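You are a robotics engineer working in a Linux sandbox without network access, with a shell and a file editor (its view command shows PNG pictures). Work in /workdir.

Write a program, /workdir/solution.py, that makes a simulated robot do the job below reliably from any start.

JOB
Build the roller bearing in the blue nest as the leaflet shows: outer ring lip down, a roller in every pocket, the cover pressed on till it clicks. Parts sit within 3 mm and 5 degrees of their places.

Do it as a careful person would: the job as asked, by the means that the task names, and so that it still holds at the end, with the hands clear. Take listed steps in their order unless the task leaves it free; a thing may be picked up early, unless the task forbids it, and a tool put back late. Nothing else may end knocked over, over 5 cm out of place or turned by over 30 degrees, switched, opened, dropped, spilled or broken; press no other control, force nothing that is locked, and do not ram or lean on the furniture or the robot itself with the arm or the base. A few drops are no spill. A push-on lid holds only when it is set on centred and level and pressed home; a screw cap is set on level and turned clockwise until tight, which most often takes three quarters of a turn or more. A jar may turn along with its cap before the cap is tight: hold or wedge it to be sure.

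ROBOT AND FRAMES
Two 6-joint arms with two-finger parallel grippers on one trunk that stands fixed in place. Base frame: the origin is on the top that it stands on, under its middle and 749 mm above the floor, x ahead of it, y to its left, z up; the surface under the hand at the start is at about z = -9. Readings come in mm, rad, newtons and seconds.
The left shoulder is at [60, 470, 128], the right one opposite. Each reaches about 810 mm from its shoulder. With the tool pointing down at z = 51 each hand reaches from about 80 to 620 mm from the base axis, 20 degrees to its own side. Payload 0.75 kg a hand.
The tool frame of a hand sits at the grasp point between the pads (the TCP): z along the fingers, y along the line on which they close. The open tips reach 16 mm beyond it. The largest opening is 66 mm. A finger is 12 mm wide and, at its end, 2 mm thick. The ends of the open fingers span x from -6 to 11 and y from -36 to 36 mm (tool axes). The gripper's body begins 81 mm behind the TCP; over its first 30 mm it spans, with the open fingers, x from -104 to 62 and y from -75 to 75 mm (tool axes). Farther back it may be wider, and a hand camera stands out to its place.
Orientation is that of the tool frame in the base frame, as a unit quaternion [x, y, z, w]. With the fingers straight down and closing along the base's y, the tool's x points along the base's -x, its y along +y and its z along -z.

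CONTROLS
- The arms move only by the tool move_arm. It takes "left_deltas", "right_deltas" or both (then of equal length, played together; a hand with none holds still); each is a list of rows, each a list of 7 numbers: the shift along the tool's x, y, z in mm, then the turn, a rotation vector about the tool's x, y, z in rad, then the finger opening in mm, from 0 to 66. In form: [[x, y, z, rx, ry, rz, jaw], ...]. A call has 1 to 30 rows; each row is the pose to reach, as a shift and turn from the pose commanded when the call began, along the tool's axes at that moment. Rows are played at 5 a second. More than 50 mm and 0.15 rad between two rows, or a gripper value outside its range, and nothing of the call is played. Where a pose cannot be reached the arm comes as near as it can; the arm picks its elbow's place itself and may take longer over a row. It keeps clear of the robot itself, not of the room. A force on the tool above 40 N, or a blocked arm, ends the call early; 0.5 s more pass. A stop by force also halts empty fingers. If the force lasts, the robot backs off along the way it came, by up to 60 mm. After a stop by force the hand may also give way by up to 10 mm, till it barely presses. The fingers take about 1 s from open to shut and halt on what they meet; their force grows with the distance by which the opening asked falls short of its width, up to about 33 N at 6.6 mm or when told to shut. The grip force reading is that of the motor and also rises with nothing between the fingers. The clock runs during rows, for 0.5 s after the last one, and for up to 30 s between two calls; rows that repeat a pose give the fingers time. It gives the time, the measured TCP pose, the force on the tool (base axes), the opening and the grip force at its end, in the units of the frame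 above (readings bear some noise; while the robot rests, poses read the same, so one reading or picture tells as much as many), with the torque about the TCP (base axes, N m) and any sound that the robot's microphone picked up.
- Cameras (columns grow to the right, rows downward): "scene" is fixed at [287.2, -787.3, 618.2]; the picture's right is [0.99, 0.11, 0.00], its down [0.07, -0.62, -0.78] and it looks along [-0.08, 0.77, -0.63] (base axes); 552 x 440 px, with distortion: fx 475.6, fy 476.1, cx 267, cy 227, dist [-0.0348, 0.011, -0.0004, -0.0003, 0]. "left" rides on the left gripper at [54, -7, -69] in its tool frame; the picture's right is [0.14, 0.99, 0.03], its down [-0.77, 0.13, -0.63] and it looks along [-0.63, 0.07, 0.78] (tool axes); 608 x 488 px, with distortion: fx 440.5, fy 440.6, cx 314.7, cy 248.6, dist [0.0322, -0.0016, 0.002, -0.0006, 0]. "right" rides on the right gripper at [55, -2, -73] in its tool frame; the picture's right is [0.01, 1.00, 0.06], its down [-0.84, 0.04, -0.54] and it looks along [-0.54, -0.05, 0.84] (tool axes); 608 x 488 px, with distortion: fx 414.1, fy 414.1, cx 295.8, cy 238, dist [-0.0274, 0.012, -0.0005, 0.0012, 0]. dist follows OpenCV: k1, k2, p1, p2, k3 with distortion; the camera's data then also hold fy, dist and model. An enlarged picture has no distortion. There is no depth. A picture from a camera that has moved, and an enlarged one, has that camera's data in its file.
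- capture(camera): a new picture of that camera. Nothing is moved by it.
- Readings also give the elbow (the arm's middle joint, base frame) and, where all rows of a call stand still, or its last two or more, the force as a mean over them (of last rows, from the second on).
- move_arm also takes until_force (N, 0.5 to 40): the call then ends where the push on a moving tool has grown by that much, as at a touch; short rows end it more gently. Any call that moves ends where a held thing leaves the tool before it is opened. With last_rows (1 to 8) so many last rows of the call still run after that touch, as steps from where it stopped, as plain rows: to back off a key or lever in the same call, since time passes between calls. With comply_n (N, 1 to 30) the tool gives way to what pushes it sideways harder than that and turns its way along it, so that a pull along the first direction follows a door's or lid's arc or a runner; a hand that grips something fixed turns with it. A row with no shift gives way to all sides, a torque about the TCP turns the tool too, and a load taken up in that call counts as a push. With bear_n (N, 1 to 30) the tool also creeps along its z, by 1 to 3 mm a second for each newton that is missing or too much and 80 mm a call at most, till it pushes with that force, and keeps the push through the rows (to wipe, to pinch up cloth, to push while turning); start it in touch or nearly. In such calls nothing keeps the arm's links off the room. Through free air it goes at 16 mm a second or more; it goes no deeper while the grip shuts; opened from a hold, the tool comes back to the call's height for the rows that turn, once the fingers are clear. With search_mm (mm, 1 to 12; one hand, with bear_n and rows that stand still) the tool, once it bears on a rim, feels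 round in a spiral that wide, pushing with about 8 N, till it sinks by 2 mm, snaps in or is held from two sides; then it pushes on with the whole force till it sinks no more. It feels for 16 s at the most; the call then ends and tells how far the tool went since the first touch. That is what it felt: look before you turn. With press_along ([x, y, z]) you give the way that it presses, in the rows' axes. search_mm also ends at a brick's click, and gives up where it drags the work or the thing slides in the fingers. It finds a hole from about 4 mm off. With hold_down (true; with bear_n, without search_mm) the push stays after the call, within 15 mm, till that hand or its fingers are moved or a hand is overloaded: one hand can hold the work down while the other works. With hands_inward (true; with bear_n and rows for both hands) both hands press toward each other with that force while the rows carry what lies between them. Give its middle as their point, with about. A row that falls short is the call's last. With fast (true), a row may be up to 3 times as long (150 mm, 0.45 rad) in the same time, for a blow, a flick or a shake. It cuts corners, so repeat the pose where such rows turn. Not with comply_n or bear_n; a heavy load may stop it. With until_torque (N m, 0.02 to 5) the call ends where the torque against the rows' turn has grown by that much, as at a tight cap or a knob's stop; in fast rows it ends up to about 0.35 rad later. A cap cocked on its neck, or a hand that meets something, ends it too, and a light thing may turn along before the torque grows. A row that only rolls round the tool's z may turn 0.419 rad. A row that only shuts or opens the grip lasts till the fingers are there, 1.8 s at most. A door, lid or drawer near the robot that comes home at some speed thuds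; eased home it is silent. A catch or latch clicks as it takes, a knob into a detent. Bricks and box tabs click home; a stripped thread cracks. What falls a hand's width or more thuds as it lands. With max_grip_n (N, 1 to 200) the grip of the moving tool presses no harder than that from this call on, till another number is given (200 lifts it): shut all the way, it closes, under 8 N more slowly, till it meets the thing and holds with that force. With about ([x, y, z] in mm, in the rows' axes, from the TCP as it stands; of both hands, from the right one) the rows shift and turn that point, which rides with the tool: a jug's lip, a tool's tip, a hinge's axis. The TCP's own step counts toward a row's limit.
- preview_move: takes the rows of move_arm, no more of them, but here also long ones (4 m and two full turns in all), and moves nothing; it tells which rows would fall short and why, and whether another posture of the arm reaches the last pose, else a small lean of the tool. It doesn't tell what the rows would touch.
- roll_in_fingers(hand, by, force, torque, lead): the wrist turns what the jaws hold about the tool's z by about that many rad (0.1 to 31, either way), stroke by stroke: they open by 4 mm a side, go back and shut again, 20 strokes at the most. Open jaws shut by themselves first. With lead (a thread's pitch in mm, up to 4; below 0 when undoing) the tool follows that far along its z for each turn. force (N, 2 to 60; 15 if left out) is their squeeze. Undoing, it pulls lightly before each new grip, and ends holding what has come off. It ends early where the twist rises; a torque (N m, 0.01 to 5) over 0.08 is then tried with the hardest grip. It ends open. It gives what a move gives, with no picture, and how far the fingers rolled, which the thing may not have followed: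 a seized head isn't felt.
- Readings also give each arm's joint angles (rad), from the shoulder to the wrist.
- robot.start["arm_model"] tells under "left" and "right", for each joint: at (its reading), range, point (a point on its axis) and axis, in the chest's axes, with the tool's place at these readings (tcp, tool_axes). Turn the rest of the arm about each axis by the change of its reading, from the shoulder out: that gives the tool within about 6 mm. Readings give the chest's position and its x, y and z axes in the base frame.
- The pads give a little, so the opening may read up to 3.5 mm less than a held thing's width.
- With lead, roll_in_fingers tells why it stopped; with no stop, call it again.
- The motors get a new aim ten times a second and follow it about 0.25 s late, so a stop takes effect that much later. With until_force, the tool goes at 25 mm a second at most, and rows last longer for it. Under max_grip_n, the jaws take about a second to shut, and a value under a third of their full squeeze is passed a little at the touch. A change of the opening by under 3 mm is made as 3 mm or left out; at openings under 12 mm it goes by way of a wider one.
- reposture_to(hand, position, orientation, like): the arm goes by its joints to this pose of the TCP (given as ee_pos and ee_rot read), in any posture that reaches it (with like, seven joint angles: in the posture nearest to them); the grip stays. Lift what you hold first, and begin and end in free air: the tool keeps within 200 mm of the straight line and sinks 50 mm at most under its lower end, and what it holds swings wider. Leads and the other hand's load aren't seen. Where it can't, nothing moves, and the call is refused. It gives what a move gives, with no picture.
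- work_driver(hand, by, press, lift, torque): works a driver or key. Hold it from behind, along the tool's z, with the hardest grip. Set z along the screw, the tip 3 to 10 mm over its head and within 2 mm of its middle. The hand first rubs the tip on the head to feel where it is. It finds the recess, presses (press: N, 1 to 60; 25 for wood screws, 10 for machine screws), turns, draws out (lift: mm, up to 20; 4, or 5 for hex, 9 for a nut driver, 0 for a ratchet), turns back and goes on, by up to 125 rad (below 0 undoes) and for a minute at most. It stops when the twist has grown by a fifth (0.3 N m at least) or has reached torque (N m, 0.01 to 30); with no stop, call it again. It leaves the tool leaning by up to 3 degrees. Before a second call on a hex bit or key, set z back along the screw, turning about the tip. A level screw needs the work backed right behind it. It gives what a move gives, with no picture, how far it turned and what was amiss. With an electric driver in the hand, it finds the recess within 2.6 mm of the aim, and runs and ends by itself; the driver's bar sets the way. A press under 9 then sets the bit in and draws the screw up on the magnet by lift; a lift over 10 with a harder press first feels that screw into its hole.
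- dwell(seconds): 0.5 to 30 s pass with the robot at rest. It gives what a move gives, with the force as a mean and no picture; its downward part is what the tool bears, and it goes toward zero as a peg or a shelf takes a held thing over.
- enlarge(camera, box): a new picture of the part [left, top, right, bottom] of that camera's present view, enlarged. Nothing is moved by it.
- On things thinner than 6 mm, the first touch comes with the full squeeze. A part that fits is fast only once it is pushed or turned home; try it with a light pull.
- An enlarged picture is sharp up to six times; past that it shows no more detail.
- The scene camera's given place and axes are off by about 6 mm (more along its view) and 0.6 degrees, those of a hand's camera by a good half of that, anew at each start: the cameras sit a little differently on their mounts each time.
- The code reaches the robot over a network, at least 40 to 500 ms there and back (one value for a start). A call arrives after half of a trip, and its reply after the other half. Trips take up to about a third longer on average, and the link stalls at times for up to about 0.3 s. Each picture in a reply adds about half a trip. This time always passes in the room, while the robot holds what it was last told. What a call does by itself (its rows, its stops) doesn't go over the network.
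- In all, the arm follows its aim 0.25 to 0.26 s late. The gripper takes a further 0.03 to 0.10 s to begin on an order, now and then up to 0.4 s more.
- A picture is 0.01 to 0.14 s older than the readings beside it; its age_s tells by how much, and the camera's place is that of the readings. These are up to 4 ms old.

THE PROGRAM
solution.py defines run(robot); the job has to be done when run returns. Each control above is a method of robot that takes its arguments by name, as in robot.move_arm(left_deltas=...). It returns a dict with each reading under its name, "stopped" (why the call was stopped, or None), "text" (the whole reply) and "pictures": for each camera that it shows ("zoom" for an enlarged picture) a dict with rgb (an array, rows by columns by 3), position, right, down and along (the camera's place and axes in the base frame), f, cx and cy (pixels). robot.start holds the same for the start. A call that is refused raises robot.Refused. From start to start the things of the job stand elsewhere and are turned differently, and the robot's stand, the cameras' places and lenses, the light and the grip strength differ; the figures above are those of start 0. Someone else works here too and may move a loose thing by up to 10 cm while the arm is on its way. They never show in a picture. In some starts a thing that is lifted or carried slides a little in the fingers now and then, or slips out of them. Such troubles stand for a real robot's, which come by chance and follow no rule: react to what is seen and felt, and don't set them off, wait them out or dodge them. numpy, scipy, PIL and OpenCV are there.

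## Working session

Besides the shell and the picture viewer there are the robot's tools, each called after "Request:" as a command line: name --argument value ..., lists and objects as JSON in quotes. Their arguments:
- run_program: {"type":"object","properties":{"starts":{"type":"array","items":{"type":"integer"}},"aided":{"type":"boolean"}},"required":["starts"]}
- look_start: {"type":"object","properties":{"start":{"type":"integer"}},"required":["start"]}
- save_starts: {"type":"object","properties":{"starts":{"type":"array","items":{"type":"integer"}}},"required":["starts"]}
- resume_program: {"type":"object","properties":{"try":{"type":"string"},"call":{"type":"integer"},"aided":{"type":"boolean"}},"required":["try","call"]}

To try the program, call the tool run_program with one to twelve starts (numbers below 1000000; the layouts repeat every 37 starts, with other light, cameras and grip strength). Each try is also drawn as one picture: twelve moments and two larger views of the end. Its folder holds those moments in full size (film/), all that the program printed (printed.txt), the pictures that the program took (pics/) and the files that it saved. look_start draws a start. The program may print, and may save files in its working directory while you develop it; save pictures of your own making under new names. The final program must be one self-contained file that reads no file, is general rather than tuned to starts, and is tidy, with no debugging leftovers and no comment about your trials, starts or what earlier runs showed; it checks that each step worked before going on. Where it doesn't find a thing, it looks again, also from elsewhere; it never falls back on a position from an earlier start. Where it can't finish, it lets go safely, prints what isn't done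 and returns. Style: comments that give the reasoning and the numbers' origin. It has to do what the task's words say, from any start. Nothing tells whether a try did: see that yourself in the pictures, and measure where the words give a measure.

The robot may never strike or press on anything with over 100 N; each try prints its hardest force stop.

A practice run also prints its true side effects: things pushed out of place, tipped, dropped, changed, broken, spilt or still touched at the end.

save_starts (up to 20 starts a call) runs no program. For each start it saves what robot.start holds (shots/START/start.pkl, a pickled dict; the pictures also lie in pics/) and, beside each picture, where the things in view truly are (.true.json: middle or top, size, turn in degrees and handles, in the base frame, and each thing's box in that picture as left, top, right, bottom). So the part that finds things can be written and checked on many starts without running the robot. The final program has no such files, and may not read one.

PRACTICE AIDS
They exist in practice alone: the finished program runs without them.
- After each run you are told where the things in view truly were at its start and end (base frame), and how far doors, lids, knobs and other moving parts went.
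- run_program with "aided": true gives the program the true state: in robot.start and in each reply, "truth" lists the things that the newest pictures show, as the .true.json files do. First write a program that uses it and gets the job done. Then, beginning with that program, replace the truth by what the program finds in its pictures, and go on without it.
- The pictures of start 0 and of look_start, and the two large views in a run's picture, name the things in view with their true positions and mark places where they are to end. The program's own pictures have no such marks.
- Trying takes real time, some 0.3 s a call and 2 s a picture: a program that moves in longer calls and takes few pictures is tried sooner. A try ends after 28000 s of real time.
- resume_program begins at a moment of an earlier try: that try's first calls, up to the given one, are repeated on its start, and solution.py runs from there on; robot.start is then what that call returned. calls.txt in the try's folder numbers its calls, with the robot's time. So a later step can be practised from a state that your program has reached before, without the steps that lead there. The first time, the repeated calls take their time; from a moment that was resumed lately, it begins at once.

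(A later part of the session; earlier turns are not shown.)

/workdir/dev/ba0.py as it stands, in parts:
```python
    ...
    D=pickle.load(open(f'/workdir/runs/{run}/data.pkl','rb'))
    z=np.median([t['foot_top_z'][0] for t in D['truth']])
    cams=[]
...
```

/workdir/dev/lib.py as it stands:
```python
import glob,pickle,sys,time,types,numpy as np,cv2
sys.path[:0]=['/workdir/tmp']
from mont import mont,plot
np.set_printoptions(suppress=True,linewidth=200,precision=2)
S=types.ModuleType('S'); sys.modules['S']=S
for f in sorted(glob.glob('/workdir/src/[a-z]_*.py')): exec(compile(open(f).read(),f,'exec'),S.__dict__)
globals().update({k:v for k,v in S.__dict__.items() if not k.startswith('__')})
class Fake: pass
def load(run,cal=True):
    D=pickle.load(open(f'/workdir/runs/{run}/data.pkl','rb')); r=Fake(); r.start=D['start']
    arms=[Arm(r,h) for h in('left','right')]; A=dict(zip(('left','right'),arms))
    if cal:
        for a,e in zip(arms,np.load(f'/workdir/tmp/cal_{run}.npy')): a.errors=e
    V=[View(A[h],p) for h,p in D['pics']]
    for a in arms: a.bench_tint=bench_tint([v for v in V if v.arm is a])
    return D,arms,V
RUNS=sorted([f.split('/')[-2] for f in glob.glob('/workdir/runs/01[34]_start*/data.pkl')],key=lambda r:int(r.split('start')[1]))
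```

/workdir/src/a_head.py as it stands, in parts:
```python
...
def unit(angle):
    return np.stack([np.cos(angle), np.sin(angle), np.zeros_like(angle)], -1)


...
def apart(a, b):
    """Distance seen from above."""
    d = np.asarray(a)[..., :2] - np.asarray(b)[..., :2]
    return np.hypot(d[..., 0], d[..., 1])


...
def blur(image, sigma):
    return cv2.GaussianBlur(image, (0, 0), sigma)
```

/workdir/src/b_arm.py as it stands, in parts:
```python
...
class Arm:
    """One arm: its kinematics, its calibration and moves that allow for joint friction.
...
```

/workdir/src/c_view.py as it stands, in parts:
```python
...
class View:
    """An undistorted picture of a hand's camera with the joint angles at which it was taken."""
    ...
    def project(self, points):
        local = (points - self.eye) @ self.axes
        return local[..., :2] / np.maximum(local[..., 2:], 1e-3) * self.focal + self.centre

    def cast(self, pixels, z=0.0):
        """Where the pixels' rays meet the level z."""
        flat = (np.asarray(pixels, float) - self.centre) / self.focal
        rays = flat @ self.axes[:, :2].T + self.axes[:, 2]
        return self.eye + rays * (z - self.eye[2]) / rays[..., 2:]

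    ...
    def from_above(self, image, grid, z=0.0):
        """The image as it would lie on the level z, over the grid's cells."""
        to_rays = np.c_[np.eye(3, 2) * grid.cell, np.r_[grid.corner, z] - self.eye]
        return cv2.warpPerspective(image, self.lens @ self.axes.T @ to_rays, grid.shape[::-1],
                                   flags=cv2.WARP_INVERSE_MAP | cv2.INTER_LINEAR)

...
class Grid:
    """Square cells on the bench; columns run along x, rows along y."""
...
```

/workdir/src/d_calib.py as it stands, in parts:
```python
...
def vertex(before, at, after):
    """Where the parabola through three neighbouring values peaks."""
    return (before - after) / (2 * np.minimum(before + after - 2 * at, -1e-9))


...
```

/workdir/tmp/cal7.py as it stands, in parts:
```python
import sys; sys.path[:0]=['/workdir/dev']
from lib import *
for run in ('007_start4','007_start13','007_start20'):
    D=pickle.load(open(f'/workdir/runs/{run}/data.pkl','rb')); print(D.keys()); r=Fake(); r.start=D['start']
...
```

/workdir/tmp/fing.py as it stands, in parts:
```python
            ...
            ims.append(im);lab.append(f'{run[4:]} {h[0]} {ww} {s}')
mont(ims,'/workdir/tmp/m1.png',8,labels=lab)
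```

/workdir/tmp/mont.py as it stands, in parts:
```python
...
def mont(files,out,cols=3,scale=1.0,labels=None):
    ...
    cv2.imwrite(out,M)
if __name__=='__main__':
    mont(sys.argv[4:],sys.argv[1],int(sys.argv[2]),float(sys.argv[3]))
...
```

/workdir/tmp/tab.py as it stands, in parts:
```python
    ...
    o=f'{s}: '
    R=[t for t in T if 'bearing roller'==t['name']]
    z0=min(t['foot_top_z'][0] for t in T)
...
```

```bash
cd /workdir && cat >> dev/lib.py <<'E'
def load7(run):
    D=pickle.load(open(f'/workdir/runs/{run}/data.pkl','rb')); r=Fake(); r.start=D['start']
    arms=[Arm(r,h) for h in('left','right')]; A=dict(zip(('left','right'),arms))
    for a,e in zip(arms,np.load(f'/workdir/tmp/cal_{run}.npy')): a.errors=e
    V=[View(A[p['h']],p['pic']) for p in D['pics']]
    for v,p in zip(V,D['pics']): v.tag=p['tag']
    return D,arms,V
E
cat > tmp/geo.py <<'E'
import sys; sys.path[:0]=['/workdir/dev']
from lib import *
def edgels(rgb,sigma=.8,low=.012):
    log=np.log(blur(rgb.astype(np.float32),sigma)+25)
    g=(cv2.Scharr(log,-1,1,0)+1j*cv2.Scharr(log,-1,0,1))/32
    g=np.sqrt((g*g).mean(2)); m=abs(g)
    r,c=np.nonzero(m[3:-3,3:-3]>low); r+=3;c+=3
    n=g[r,c]/m[r,c]
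    a,b=(ndimage.map_coordinates(m,[r+s*n.imag,c+s*n.real],order=1) for s in(-1,1))
    k=(m[r,c]>a)&(m[r,c]>=b)
    p=(c+1j*r+n*vertex(a,m[r,c],b))[k]
    return np.c_[p.real,p.imag],np.c_[-n.imag,n.real][k],m[r,c][k]
def rz(V,c,R,zs,cell=.1):
    H=np.zeros((len(zs),int((R[1]-R[0])/cell)))
    for v in V:
        if apart(v.eye,c)>1.3*v.eye[2]: continue
        P,T,M=v.E
        k=apart(v.cast(P,15),c)<R[1]+25
        P,T,M=P[k],T[k],M[k]
        if not len(P): continue
        for i,z in enumerate(zs):
            p=v.cast(P,z)[:,:2]; t=v.cast(P+T,z)[:,:2]-p; L=np.linalg.norm(t,axis=1); d=p-c[:2]; r=np.hypot(*d.T)
            ok=abs((d*t).sum(1)/r/L)<.15
            H[i]+=np.histogram(r[ok],H.shape[1],R)[0]
    return H
from scipy.optimize import minimize
if __name__=='__main__':
  ims=[];lab=[]
  for run in sys.argv[1:]:
    D,arms,V=load7(run)
    for v in V: v.E=edgels(v.rgb)
    T=D['truth']; T=list(T.values()) if isinstance(T,dict) else T
    T=T+[dict(name='nest',centre={'007_start13':[259,71,0]}.get(run),size=0,foot_top_z=0)]
    for name,R in (('outer ring',(36,54)),('inner ring',(14,32)),('brass cage',(26,44)),('brass cage cover',(27,45)),('bearing roller',(0,18)),('nest',(46,64))):
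        tt=[t for t in T if t['name']==name and t['centre']]
        if name=='bearing roller': tt=[t for t in tt if t['tilt']==0 and t['centre'][2]<14 and t['centre'][1]<-40]
        if not tt: continue
        t=tt[0]; c=np.array(t['centre'][:2],float)
        zz={'outer ring':(29,33),'inner ring':(29,33),'brass cage':(23,28),'brass cage cover':(14,18),'bearing roller':(22,25),'nest':(15,19)}[name]
        for sg in (15,3):
            f=lambda x:-(ndimage.gaussian_filter1d(rz(V,x,R,np.arange(*zz,1.)),sg,axis=1)**2).sum()
            c=minimize(f,c,method='Nelder-Mead',options=dict(xatol=.03,fatol=1e9,initial_simplex=c+np.array([[0,0],[1,0],[0,1]])*sg/6)).x
        zs=np.arange(35,-3,-.1); H=rz(V,c,R,zs); H=blur(H,1)
        pk=np.argwhere((H==ndimage.maximum_filter(H,(15,7)))&(H>.2*H.max()))
        print(run,name,t['size'],t['foot_top_z'],t['centre'],c,[(round(R[0]+.1*j+.05,1),round(zs[i],1),round(H[i,j]/H.max(),2)) for i,j in pk.tolist()].__repr__().replace('np.float64',''))
        im=cv2.resize(cv2.applyColorMap((255*(H/H.max())**.8).astype(np.uint8),cv2.COLORMAP_INFERNO),None,fx=1.5,fy=1.5)
        ims.append(im);lab.append(f'{run[4:]} {name} {R}')
  mont(ims,'/workdir/tmp/m1.png',6,labels=lab)
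E
time python3 tmp/geo.py 007_start13 007_start4 007_start20
```

```text
007_start13 outer ring [103.0, 103.0, 32.0] [0.0, 31.0] [323.0, 210.0, 16.0] [321.55 210.91] [(43.0, (34.5), (0.32)), (44.0, (33.3), (0.52)), (50.3, (32.2), (0.76)), (45.1, (31.9), (0.81)), (51.6, (30.4), (1.0)), (43.9, (30.3), (0.9)), (47.5, (28.7), (0.24)), (45.2, (28.6), (0.43)), (48.1, (28.0), (0.24)), (45.8, (27.9), (0.43)), (49.0, (26.9), (0.29)), (45.8, (26.4), (0.32)), (47.1, (25.9), (0.25)), (48.4, (25.9), (0.23)), (50.1, (25.5), (0.24)), (47.9, (25.1), (0.27)), (48.4, (24.5), (0.26)), (51.8, (23.5), (0.23)), (49.3, (23.3), (0.24)), (47.5, (22.9), (0.21)), (52.5, (22.5), (0.23)), (50.2, (22.2), (0.22)), (54.0, (20.9), (0.21)), (38.9, (12.7), (0.2)), (41.8, (12.2), (0.2)), (41.9, (11.0), (0.21)), (39.8, (10.9), (0.2)), (39.5, (9.6), (0.25)), (42.9, (9.4), (0.22)), (39.3, (8.3), (0.21)), (41.8, (8.0), (0.25)), (42.9, (8.0), (0.21)), (42.8, (6.4), (0.25)), (41.6, (5.0), (0.38)), (43.8, (3.9), (0.21)), (42.8, (2.6), (0.55)), (44.4, (1.9), (0.28)), (41.5, (1.1), (0.61)), (44.5, (-0.1), (0.33)), (43.2, (-1.8), (0.36)), (46.1, (-2.8), (0.27))]
007_start13 inner ring [55.0, 55.0, 32.0] [0.0, 31.0] [120.0, 298.0, 16.0] [118.   297.54] [(20.1, (34.7), (0.38)), (19.4, (34.1), (0.28)), (20.7, (32.0), (0.46)), (27.4, (31.5), (0.62)), (19.7, (31.2), (0.29)), (25.9, (30.6), (1.0)), (20.9, (30.4), (0.38)), (27.7, (29.8), (0.58)), (19.8, (28.8), (0.25)), (27.8, (27.9), (0.5)), (21.6, (27.5), (0.27)), (22.2, (24.4), (0.24)), (27.6, (23.2), (0.45)), (28.4, (22.5), (0.43)), (26.9, (22.4), (0.22)), (27.8, (22.3), (0.42)), (22.7, (22.1), (0.21)), (29.6, (21.8), (0.2)), (28.1, (20.9), (0.39)), (21.4, (20.4), (0.2)), (23.1, (20.2), (0.21)), (28.9, (17.6), (0.5)), (29.9, (17.4), (0.21)), (29.7, (13.6), (0.48)), (30.5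, (10.3), (0.33)), (31.2, (7.0), (0.29)), (31.4, (6.0), (0.3)), (32.0, (3.7), (0.29)), (19.7, (1.7), (0.24)), (32.0, (1.7), (0.2)), (26.9, (1.1), (0.31)), (26.4, (0.4), (0.23))]
007_start13 brass cage [82.0, 82.0, 27.0] [0.0, 27.0] [393.0, 80.0, 13.0] [392.54  80.28] [(41.5, (28.8), (0.32)), (29.4, (28.5), (0.2)), (43.1, (28.2), (0.22)), (40.8, (27.3), (0.51)), (29.4, (27.0), (0.2)), (42.5, (27.0), (0.23)), (30.2, (25.9), (0.36)), (41.4, (25.7), (0.71)), (42.8, (23.6), (0.22)), (41.1, (20.5), (0.22)), (41.0, (19.3), (0.21)), (41.0, (17.7), (0.22)), (26.9, (5.3), (0.24)), (41.3, (5.2), (0.23)), (27.4, (4.5), (0.25)), (30.2, (2.1), (0.5)), (41.8, (1.3), (1.0)), (29.9, (-0.1), (0.67)), (31.8, (-1.3), (0.23))]
007_start13 brass cage cover [87.0, 87.0, 5.0] [12.0, 16.0] [307.0, 407.0, 14.0] [305.24 407.61] [(27.4, (22.1), (0.24)), (28.4, (18.9), (0.3)), (30.2, (17.3), (0.84)), (42.5, (16.9), (0.91)), (29.9, (16.0), (0.73)), (43.3, (15.6), (1.0)), (29.6, (13.2), (0.55)), (32.8, (11.3), (0.22)), (29.1, (10.3), (0.23)), (32.0, (8.8), (0.24)), (33.2, (6.7), (0.24))]
007_start13 bearing roller [16.0, 16.0, 24.0] [0.0, 23.0] [175.0, -276.0, 12.0] [ 173.77 -276.47] [(10.9, (35.0), (0.2)), (15.2, (31.5), (0.2)), (6.0, (30.9), (0.25)), (15.7, (30.4), (0.22)), (8.5, (30.1), (0.24)), (6.7, (30.0), (0.29)), (14.7, (29.7), (0.22)), (8.7, (28.1), (0.23)), (9.0, (26.5), (0.25)), (15.6, (26.3), (0.22)), (7.5, (25.6), (0.56)), (13.2, (24.7), (0.21)), (6.9, (23.6), (0.67)), (8.1, (22.8), (1.0)), (12.7, (21.5), (0.23)), (7.5, (20.2), (0.42)), (12.1, (18.8), (0.21)), (9.3, (18.2), (0.39)), (11.7, (16.9), (0.22)), (9.7, (16.7), (0.32)), (11.4, (16.0), (0.23)), (10.4, (15.7), (0.3)), (9.4, (14.9), (0.23)), (11.0, (13.7), (0.3)), (9.6, (13.6), (0.22)), (11.7, (13.0), (0.2)), (10.7, (12.5), (0.35)),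 (12.1, (12.1), (0.21)), (11.6, (12.0), (0.2)), (12.7, (10.7), (0.22)), (12.1, (10.2), (0.23)), (10.2, (10.1), (0.35)), (13.0, (8.7), (0.21)), (10.6, (8.0), (0.31)), (11.9, (8.0), (0.3)), (14.3, (7.2), (0.2)), (10.9, (6.7), (0.3)), (12.5, (5.9), (0.24)), (11.2, (5.0), (0.3)), (13.4, (2.4), (0.23)), (11.9, (1.1), (0.21)), (7.9, (-0.2), (0.23)), (12.7, (-0.3), (0.2)), (14.2, (-0.5), (0.22)), (12.4, (-2.1), (0.23))]
007_start13 nest 0 0 [259, 71, 0] [254.7   67.42] [(55.8, (30.3), (0.2)), (56.6, (28.6), (0.24)), (57.4, (27.1), (0.23)), (48.6, (25.7), (0.2)), (49.5, (24.5), (0.2)), (50.1, (23.8), (0.2)), (51.6, (23.8), (0.22)), (49.3, (22.8), (0.22)), (62.6, (22.1), (0.2)), (49.1, (20.1), (0.23)), (53.9, (18.6), (0.94)), (60.6, (18.6), (0.68)), (61.8, (17.3), (1.0)), (52.0, (16.3), (0.89)), (61.8, (13.1), (0.52)), (64.0, (13.1), (0.32)), (56.6, (12.4), (0.2)), (52.1, (11.6), (0.92)), (60.4, (10.6), (0.23)), (50.5, (10.3), (0.24)), (54.9, (9.8), (0.22)), (61.3, (9.6), (0.25)), (51.2, (8.3), (0.22)), (58.5, (7.6), (0.22)), (55.4, (7.4), (0.23)), (57.3, (6.8), (0.21)), (59.3, (6.5), (0.22)), (54.8, (6.4), (0.27)), (56.3, (5.7), (0.25)), (55.6, (4.9), (0.26)), (57.3, (3.9), (0.2)), (55.8, (3.0), (0.24)), (58.8, (3.0), (0.2)), (57.1, (2.3), (0.21)), (58.0, (0.7), (0.21)), (56.8, (0.5), (0.22)), (57.6, (-1.5), (0.2))]
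007_start4 outer ring [99.0, 99.0, 31.0] [-1.0, 29.0] [207.0, 107.0, 14.0] [203.87 105.16] [(42.4, (32.5), (0.36)), (43.5, (30.8), (0.75)), (48.8, (30.8), (1.0)), (42.3, (29.5), (0.65)), (49.8, (29.1), (0.77)), (43.3, (28.1), (0.41)), (44.9, (26.0), (0.23)), (44.3, (25.2), (0.23)), (48.4, (24.8), (0.24)), (49.8, (24.7), (0.29)), (49.8, (23.1), (0.24)), (42.6, (22.3), (0.22)), (48.2, (21.7), (0.25)), (48.8, (21.0), (0.21)), (49.8, (19.8), (0.24)), (50.6, (18.6), (0.21)), (51.5, (17.4), (0.21)), (40.2, (10.9), (0.2)), (40.5, (9.6), (0.2)), (40.4, (8.4), (0.2)), (40.9, (7.4), (0.24)), (39.8, (7.0), (0.28)), (40.8, (4.0), (0.44)), (42.3, (3.7), (0.26)), (41.3, (3.0), (0.5)), (42.6, (2.5), (0.29)), (40.0, (1.4), (0.43)), (49.6, (0.4), (0.28)), (42.8, (0.3), (0.27)), (41.1, (-0.7), (0.28))]
007_start4 inner ring [53.0, 53.0, 31.0] [-1.0, 29.0] [366.0, 52.0, 14.0] [362.4   49.84] [(22.8, (35.0), (0.24)), (27.6, (35.0), (0.22)), (20.1, (31.0), (0.67)), (24.8, (30.9), (1.0)), (18.9, (29.6), (0.79)), (26.4, (28.6), (0.99)), (22.8, (26.4), (0.21)), (20.8, (26.3), (0.3)), (21.6, (25.0), (0.26)), (28.4, (24.5), (0.23)), (24.4, (23.7), (0.27)), (22.9, (22.7), (0.23)), (25.2, (22.6), (0.24)), (30.5, (21.8), (0.21)), (23.6, (21.7), (0.24)), (26.2, (20.8), (0.21)), (24.7, (19.9), (0.2)), (31.7, (19.9), (0.2)), (30.1, (14.4), (0.2)), (27.6, (6.6), (0.21)), (26.4, (1.2), (0.45))]
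007_start4 brass cage [79.0, 79.0, 26.0] [-1.0, 25.0] [121.0, 266.0, 12.0] [118.47 264.92] [(40.2, (34.0), (0.3)), (40.0, (32.6), (0.28)), (43.0, (32.6), (0.2)), (43.0, (29.3), (0.23)), (28.6, (27.8), (0.27)), (42.6, (26.6), (0.23)), (29.2, (26.5), (0.45)), (39.1, (26.4), (0.76)), (39.8, (25.5), (0.98)), (42.5, (24.6), (0.24)), (41.1, (23.6), (0.31)), (28.6, (22.9), (0.27)), (41.0, (22.3), (0.28)), (42.1, (22.2), (0.34)), (28.4, (21.9), (0.27)), (38.8, (21.5), (0.27)), (40.9, (21.0), (0.24)), (41.9, (20.4), (0.34)), (40.4, (20.3), (0.24)), (44.0, (19.8), (0.24)), (38.8, (18.9), (0.3)), (42.8, (18.6), (0.24)), (41.6, (18.4), (0.29)), (40.8, (18.2), (0.29)), (43.3, (17.7), (0.23)), (38.5, (16.8), (0.26)), (39.1, (16.3), (0.23)), (41.2, (15.3), (0.33)), (39.6, (15.1), (0.22)), (39.1, (14.7), (0.25)), (38.1, (13.7), (0.29)), (39.6, (13.7), (0.22)), (37.2, (13.3), (0.22)), (41.0, (13.1), (0.31)), (39.8, (12.4), (0.21)), (37.9, (12.2), (0.33)), (42.0, (12.1), (0.22)), (39.2, (11.9), (0.21)), (39.8, (11.1), (0.22)), (40.8, (11.0), (0.3)), (37.8, (10.5), (0.26)), (39.0, (10.4), (0.24)), (40.6, (9.8), (0.31)), (36.6, (9.3), (0.2)), (38.4, (9.3), (0.21)), (39.8, (9.2), (0.28)), (26.2, (8.6), (0.22)), (36.5, (8.2), (0.22)), (40.4, (8.1), (0.37)), (37.3, (8.0), (0.26)), (37.2, (7.0), (0.27)), (26.9, (6.9), (0.24)), (39.0, (6.7), (0.23)), (38.1, (5.6), (0.25)), (27.1, (4.3), (0.22)), (28.9, (2.8), (0.5)), (39.9, (2.8), (1.0)), (28.8, (1.2), (0.56)), (41.2, (0.5), (0.24)), (29.2, (0.4), (0.56)), (28.4, (-0.3), (0.27)), (41.8, (-0.5), (0.22)), (41.1, (-0.8), (0.21)), (42.8, (-1.9), (0.21))]
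007_start4 brass cage cover [84.0, 84.0, 4.0] [11.0, 16.0] [525.0, 156.0, 13.0] [521.92 153.43] [(45.0, (19.5), (0.21)), (40.2, (16.7), (0.57)), (40.6, (16.2), (0.56)), (28.7, (15.3), (0.56)), (41.8, (14.9), (1.0)), (44.6, (12.2), (0.21)), (39.2, (11.7), (0.21)), (39.2, (10.9), (0.21))]
007_start4 bearing roller [15.0, 15.0, 23.0] [-1.0, 22.0] [149.0, -364.0, 10.0] [ 151.94 -364.24] [(14.8, (35.0), (0.23)), (9.8, (34.9), (0.46)), (16.9, (34.1), (0.52)), (9.2, (33.8), (0.58)), (8.8, (33.0), (0.54)), (18.0, (32.8), (0.27)), (17.4, (32.5), (0.36)), (12.3, (32.4), (0.26)), (8.3, (32.2), (0.44)), (15.6, (31.0), (0.36)), (7.5, (30.8), (0.38)), (12.6, (30.1), (0.42)), (6.8, (29.7), (0.38)), (14.2, (29.7), (0.32)), (6.2, (28.8), (0.38)), (12.9, (28.7), (0.43)), (9.7, (28.4), (0.23)), (5.7, (27.8), (0.37)), (16.7, (27.7), (0.23)), (16.7, (27.6), (0.23)), (12.1, (27.5), (0.36)), (16.7, (27.5), (0.23)), (5.2, (26.9), (0.38)), (16.7, (26.2), (0.23)), (16.7, (26.1), (0.23)), (4.7, (26.0), (0.29)), (9.4, (26.0), (0.23)), (16.7, (26.0), (0.23)), (13.3, (25.2), (0.36)), (10.0, (24.9), (0.4)), (12.0, (24.8), (0.22)), (15.1, (24.2), (0.22)), (15.1, (24.1), (0.22)), (16.2, (23.5), (0.23)), (12.8, (23.3), (0.51)), (3.0, (23.2), (0.21)), (18.0, (22.9), (0.24)), (17.5, (22.8), (0.32)), (16.8, (22.2), (0.38)), (5.9, (22.1), (0.22)), (17.9, (21.9), (0.35)), (16.1, (21.7), (0.29)), (13.1, (21.6), (0.45)), (10.9, (21.3), (0.22)), (17.1, (21.3), (0.36)), (14.9, (20.6), (0.2)), (8.5, (20.0), (0.23)), (18.0, (20.0), (0.25)), (8.5, (19.9), (0.23)), (15.5, (19.9), (0.26)), (8.5, (19.8), (0.23)), (11.7, (19.4), (0.39)), (18.0, (19.1), (0.22)), (7.8, (19.0), (0.29)), (7.8, (18.9), (0.29)), (7.9, (18.9), (0.29)), (14.3, (18.8), (0.29)), (8.7, (18.7), (0.31)), (12.1, (18.5), (0.55)), (12.5, (18.1), (0.54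)), (9.0, (17.9), (0.34)), (16.9, (17.6), (0.56)), (13.0, (17.5), (0.64)), (18.0, (17.1), (0.4)), (5.9, (17.0), (0.44)), (9.7, (16.8), (0.35)), (16.4, (16.7), (0.58)), (17.0, (16.3), (0.6)), (5.2, (16.2), (0.23)), (14.9, (15.8), (0.35)), (14.5, (15.5), (0.34)), (2.9, (15.4), (0.21)), (15.8, (15.3), (1.0)), (7.5, (14.6), (0.41)), (2.2, (14.4), (0.39)), (4.5, (14.4), (0.22)), (14.7, (14.4), (0.47)), (10.0, (14.2), (0.22)), (12.2, (14.1), (0.46)), (14.2, (14.0), (0.47)), (16.4, (14.0), (0.37)), (7.2, (13.6), (0.46)), (13.7, (13.6), (0.47)), (18.0, (13.4), (0.84)), (13.2, (13.2), (0.47)), (16.8, (12.7), (0.78)), (7.2, (12.5), (0.42)), (12.2, (12.4), (0.64)), (3.9, (12.3), (0.36)), (3.5, (12.0), (0.32)), (11.5, (11.8), (0.41)), (16.2, (11.8), (0.51)), (18.0, (11.7), (0.83)), (10.9, (11.3), (0.4)), (1.3, (11.2), (0.2)), (15.4, (10.8), (0.38)), (17.8, (10.6), (0.89)), (4.5, (10.1), (0.32)), (9.5, (10.1), (0.35)), (14.8, (9.8), (0.36)), (6.2, (9.6), (0.45)), (0.1, (9.3), (0.23)), (13.8, (9.3), (0.31)), (9.3, (9.2), (0.29)), (5.0, (9.1), (0.35)), (8.3, (9.1), (0.34)), (7.8, (8.7), (0.34)), (6.5, (8.5), (0.43)), (11.9, (8.5), (0.39)), (1.1, (8.4), (0.25)), (16.4, (8.2), (0.3)), (15.0, (8.1), (0.37)), (7.0, (8.0), (0.5)), (1.9, (7.9), (0.32)), (2.9, (7.9), (0.35)), (9.3, (7.8), (0.38)), (2.4, (7.5), (0.33)), (15.8, (7.4), (0.32)), (6.2, (7.3), (0.51)), (7.8, (7.3), (0.57)), (17.6, (7.3), (0.32)), (11.8, (7.2), (0.39)), (3.5, (7.1), (0.32)), (10.2, (6.8), (0.26)), (5.5, (6.6), (0.38)), (4.5, (6.5), (0.41)), (16.8, (6.5), (0.29)), (6.9, (6.0), (0.54)), (9.0, (5.9), (0.51)), (12.0, (5.9), (0.48)), (5.0, (5.5), (0.38)), (8.6, (5.5), (0.55)), (18.0, (5.4), (0.54)), (5.7, (5.2), (0.21)), (10.0, (5.2), (0.36)), (2.5, (4.9), (0.29)), (7.5, (4.7), (0.72)), (12.5, (4.7), (0.51)), (6.9, (4.0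), (0.62)), (11.7, (4.0), (0.21)), (3.5, (3.7), (0.39)), (18.0, (3.7), (0.4)), (10.5, (3.6), (0.72)), (13.3, (3.5), (0.65)), (8.4, (3.4), (0.53)), (12.7, (3.0), (0.3)), (13.9, (2.7), (0.38)), (9.9, (2.6), (0.34)), (9.0, (2.4), (0.66)), (5.5, (1.8), (0.42)), (8.4, (1.7), (0.39)), (4.0, (1.6), (0.23)), (9.5, (1.5), (0.72)), (14.9, (1.4), (0.5)), (3.5, (0.7), (0.23)), (15.4, (0.7), (0.52)), (3.5, (0.6), (0.23)), (6.0, (0.5), (0.39)), (10.2, (0.3), (0.8)), (6.9, (-0.2), (0.34)), (12.8, (-0.5), (0.35)), (9.5, (-0.6), (0.69)), (10.8, (-0.8), (0.58)), (7.4, (-1.1), (0.39)), (13.5, (-1.1), (0.33)), (4.9, (-1.2), (0.31)), (18.0, (-1.4), (0.67)), (16.0, (-1.5), (0.49)), (8.9, (-1.8), (0.74)), (1.9, (-2.2), (0.23)), (11.7, (-2.3), (0.81)), (13.3, (-2.3), (0.28)), (7.0, (-2.7), (0.47)), (17.8, (-2.7), (0.64)), (10.8, (-2.8), (0.2))]
007_start20 outer ring [103.0, 103.0, 32.0] [-9.0, 23.0] [140.0, 78.0, 7.0] [137.81  79.74] [(52.3, (34.4), (0.23)), (44.6, (31.7), (0.88)), (50.4, (31.6), (1.0)), (51.3, (30.7), (0.55)), (43.8, (30.2), (0.4)), (45.4, (28.1), (0.21)), (51.5, (27.5), (0.23)), (51.8, (26.6), (0.23)), (50.2, (25.3), (0.21)), (52.5, (23.2), (0.21)), (42.1, (4.5), (0.26)), (42.9, (3.3), (0.24)), (41.0, (2.0), (0.25)), (51.1, (0.6), (0.37)), (42.3, (-0.4), (0.26)), (44.2, (-2.9), (0.21))]
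007_start20 inner ring [55.0, 55.0, 32.0] [-9.0, 23.0] [412.0, -60.0, 7.0] [409.35 -58.77] [(20.8, (32.0), (0.77)), (25.4, (31.8), (0.92)), (19.7, (30.4), (0.72)), (27.4, (29.7), (1.0)), (24.4, (25.6), (0.2))]
007_start20 brass cage [82.0, 82.0, 27.0] [-9.0, 18.0] [132.0, 224.0, 5.0] [129.54 225.18] [(29.4, (30.3), (0.23)), (29.4, (28.9), (0.22)), (40.4, (27.2), (0.87)), (29.9, (26.6), (0.49)), (41.0, (26.0), (0.99)), (40.1, (23.2), (0.24)), (42.5, (23.0), (0.28)), (29.7, (22.9), (0.22)), (43.0, (22.0), (0.31)), (29.6, (21.9), (0.24)), (42.2, (20.2), (0.23)), (40.3, (19.6), (0.26)), (40.5, (17.0), (0.2)), (42.5, (16.9), (0.29)), (41.4, (16.7), (0.21)), (42.3, (15.0), (0.27)), (39.8, (14.4), (0.24)), (42.2, (13.9), (0.28)), (39.4, (11.5), (0.24)), (40.1, (10.5), (0.21)), (26.1, (10.1), (0.21)), (26.6, (9.2), (0.23)), (40.0, (9.2), (0.2)), (40.5, (8.4), (0.21)), (41.6, (8.1), (0.4)), (39.0, (8.0), (0.23)), (26.2, (7.7), (0.27)), (38.9, (6.9), (0.29)), (42.5, (6.7), (0.21)), (42.1, (5.5), (0.2)), (39.8, (5.3), (0.25)), (29.9, (2.8), (0.71)), (41.2, (2.6), (1.0)), (29.8, (0.9), (0.99))]
007_start20 brass cage cover [86.0, 86.0, 5.0] [3.0, 7.0] [371.0, 240.0, 5.0] [368.64 240.92] [(43.5, (19.3), (0.3)), (42.5, (17.7), (0.56)), (29.9, (17.0), (0.43)), (42.6, (16.2), (0.7)), (29.9, (15.4), (0.49)), (43.5, (14.8), (1.0)), (42.6, (14.1), (0.46)), (29.9, (12.2), (0.3))]
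007_start20 bearing roller [16.0, 16.0, 24.0] [-9.0, 15.0] [199.0, -275.0, 3.0] [ 195.06 -273.78] [(9.5, (29.8), (0.2)), (9.2, (28.4), (0.21)), (9.0, (27.1), (0.23)), (6.9, (23.4), (1.0)), (8.1, (22.3), (0.82)), (9.3, (17.8), (0.41)), (9.6, (17.0), (0.41)), (10.5, (14.7), (0.29)), (10.5, (13.2), (0.3)), (11.0, (10.9), (0.26))]
real	2m53.510s
user	2m53.304s
sys	0m0.767s
```

View /workdir/tmp/m1.png

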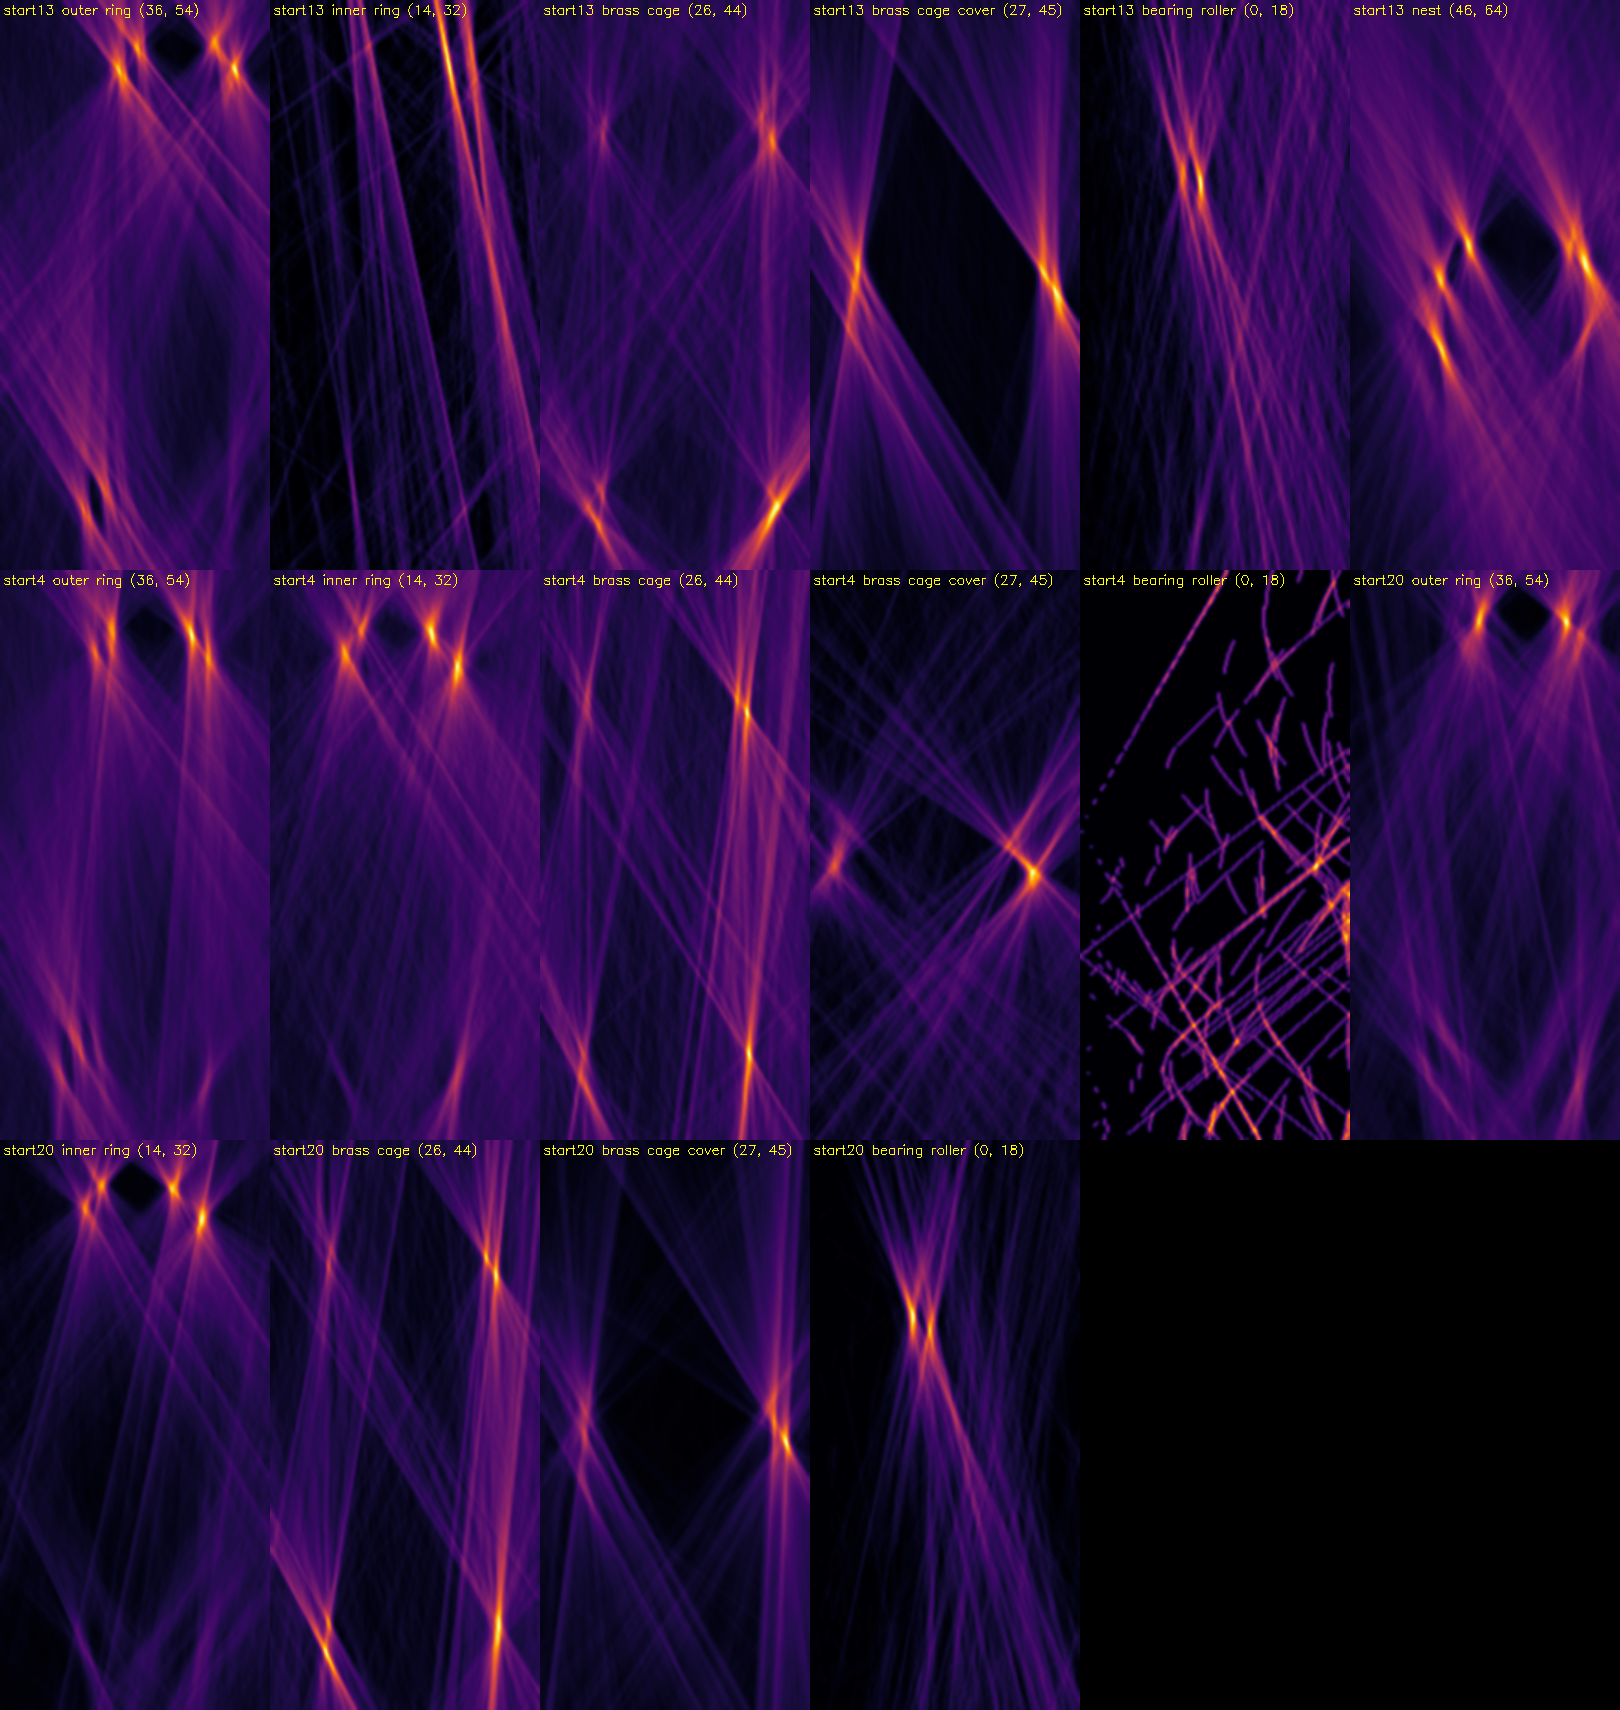

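```bash
cd /workdir && cat > tmp/geo2.py <<'E'
import sys; sys.path[:0]=['/workdir/dev']
from lib import *
ims=[]
for run,c,s in (('007_start13',[392.54,80.28],1.03),('007_start4',[118.47,264.92],.993)):
    D,arms,V=load7(run); v=[v for v in V if v.tag=='zoom brass cage'][0]
    g=Grid(np.array(c)-45*s,np.array(c)+45*s,.1*s)
    for z in (26.3,):
        im=v.from_above(v.rgb,g,z*s)[...,::-1]; im=np.clip(255*(im/200.)**.7,0,255).astype(np.uint8).copy()
        for r in (29,34.5,40): cv2.circle(im,(450,450),int(r*10),(255,0,0))
        a0={'007_start13':11,'007_start4':[t for t in (D['truth'].values() if isinstance(D['truth'],dict) else D['truth']) if t['name']=='brass cage'][0]['yaw']}[run]
        for k in range(10):
            p=450+345*unit(np.radians(a0+36*k))[:2]
            for r in (8,9.5): cv2.circle(im,tuple(map(int,p)),int(r*10),(0,0,255))
        ims.append(im)
mont(ims,'/workdir/tmp/m1.png',2)
E
python3 tmp/geo2.py
```

```text
(no output)
```

View /workdir/tmp/m1.png

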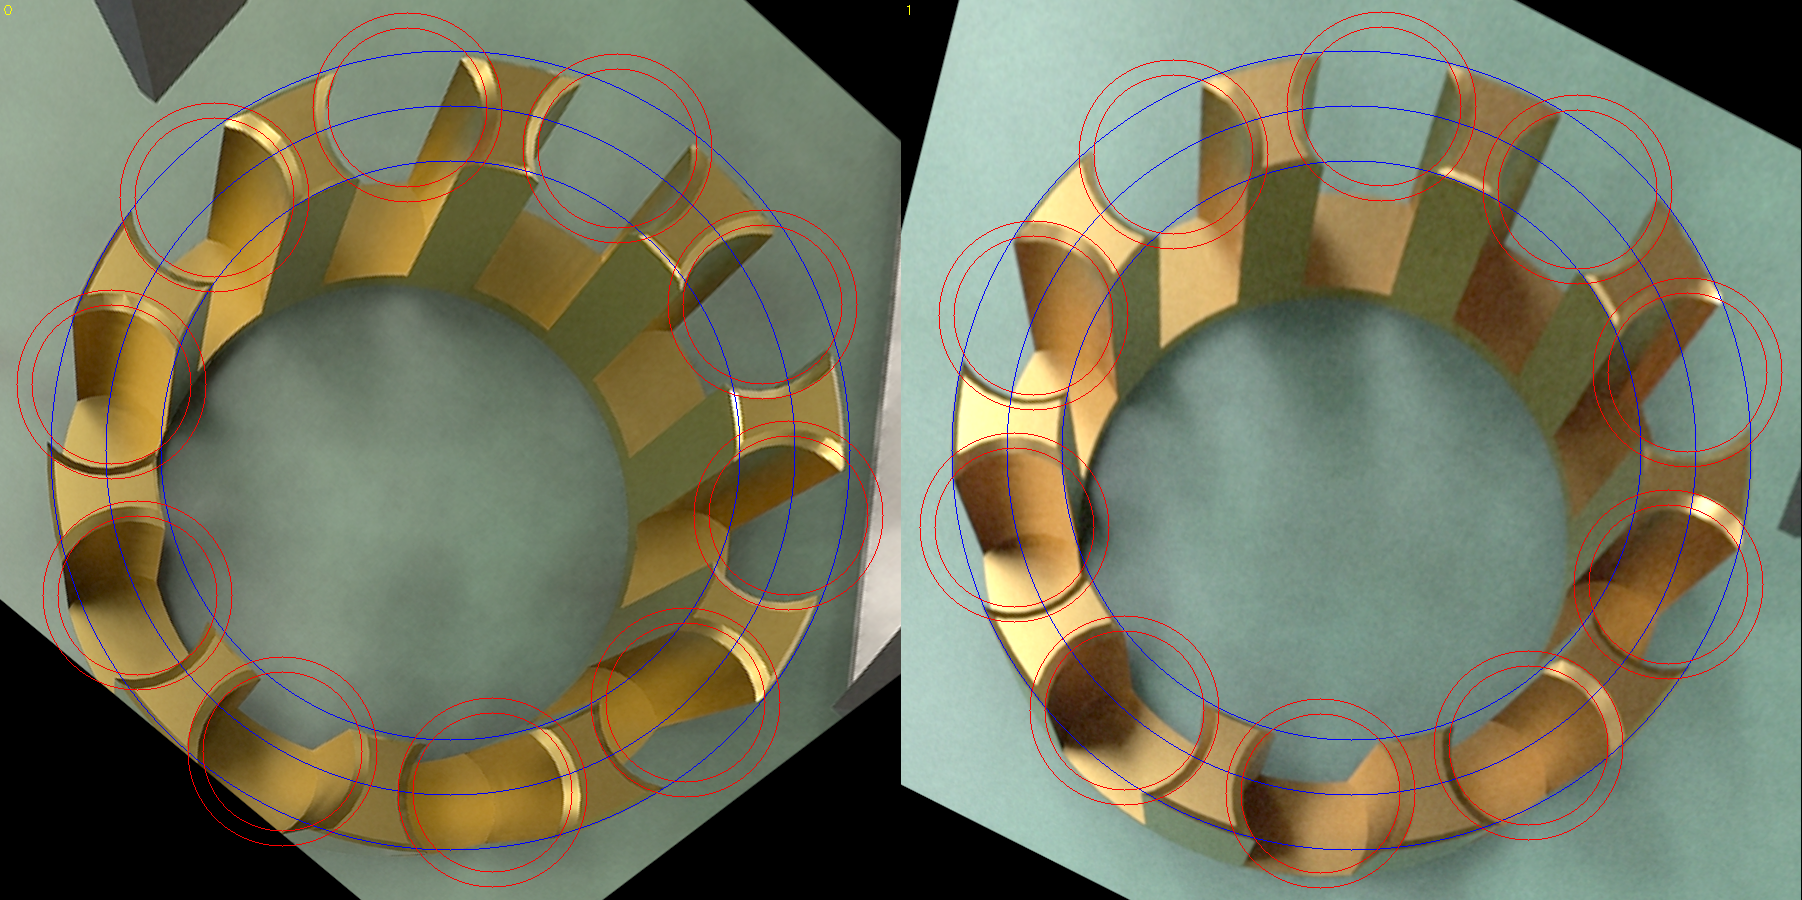

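```bash
cd /workdir && cat > tmp/ly.py <<'E'
import sys; sys.path[:0]=['/workdir/dev']
from lib import *
ims=[];lab=[]
for run in RUNS+['007_start20']:
    D,arms,V=load(run) if run[:3]!='007' else load7(run)
    T=D['truth']; T=list(T.values()) if isinstance(T,dict) else T
    L=[t for t in T if t['tilt']>20]
    print(run,[(t['name'],t['centre'],t['yaw']) for t in L])
    for t in L[:2]:
        c=np.r_[np.array(t['centre'][:2])-[2,0],8]; n=0
        for v in sorted(V,key=lambda v:np.linalg.norm(v.eye-c)):
            p=v.project(c)
            if 20<p[0]<588 and 20<p[1]<468 and v.rgb[int(p[1])-15:int(p[1])+15,int(p[0])-15:int(p[0])+15,1].mean()>50 and n<8:
                k=v.focal[0]/np.linalg.norm(v.eye-c)*50
                ims.append(cv2.resize(cv2.getRectSubPix(v.rgb,(int(k),int(k)),tuple(p)),(200,200),interpolation=cv2.INTER_CUBIC)[...,::-1]); lab.append(run); n+=1
mont(ims[:56],'/workdir/tmp/m1.png',8,labels=lab)
import json
for s in range(37):
    for f in glob.glob(f'/workdir/shots/{s}/pics/000_scene.true.json'):
        J=json.load(open(f)); J=J if isinstance(J,list) else J.get('things',[])
        L=[(t['name'][-6:],t['centre'],t['yaw']) for t in J if t.get('tilt',0)>20]
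        if L: print(s,L)
E
python3 tmp/ly.py | cut -c1-400
```

```text
013_start0 []
013_start1 []
013_start5 []
013_start6 []
013_start7 [('bearing roller', [135.0, -40.0, -2.0], -11.0), ('bearing roller', [202.0, 150.0, -2.0], -10.0)]
013_start12 []
013_start13 []
013_start16 []
013_start17 [('bearing roller', [387.0, -20.0, 2.0], 84.0), ('roller holder', [303.0, -240.0, 2.0], 95.0)]
013_start20 [('bearing roller', [378.0, -178.0, -1.0], 58.0), ('bearing roller', [211.0, -179.0, -1.0], -92.0)]
013_start28 [('bearing roller', [283.0, 19.0, 7.0], 90.0), ('bearing roller', [172.0, -79.0, 7.0], -89.0)]
013_start33 [('bearing roller', [407.0, -345.0, -1.0], -85.0)]
007_start20 [('bearing roller', [378.0, -178.0, -1.0], 58.0), ('bearing roller', [211.0, -179.0, -1.0], -92.0)]
7 [('roller', [135.0, -40.0, -2.0], -11.0), ('roller', [202.0, 150.0, -2.0], -10.0)]
17 [('roller', [387.0, -20.0, 2.0], 84.0), ('holder', [303.0, -240.0, 2.0], 95.0)]
20 [('roller', [378.0, -178.0, -1.0], 58.0), ('roller', [211.0, -179.0, -1.0], -92.0)]
28 [('roller', [283.0, 19.0, 7.0], 90.0), ('roller', [172.0, -79.0, 7.0], -89.0)]
33 [('roller', [407.0, -345.0, -1.0], -85.0)]
```

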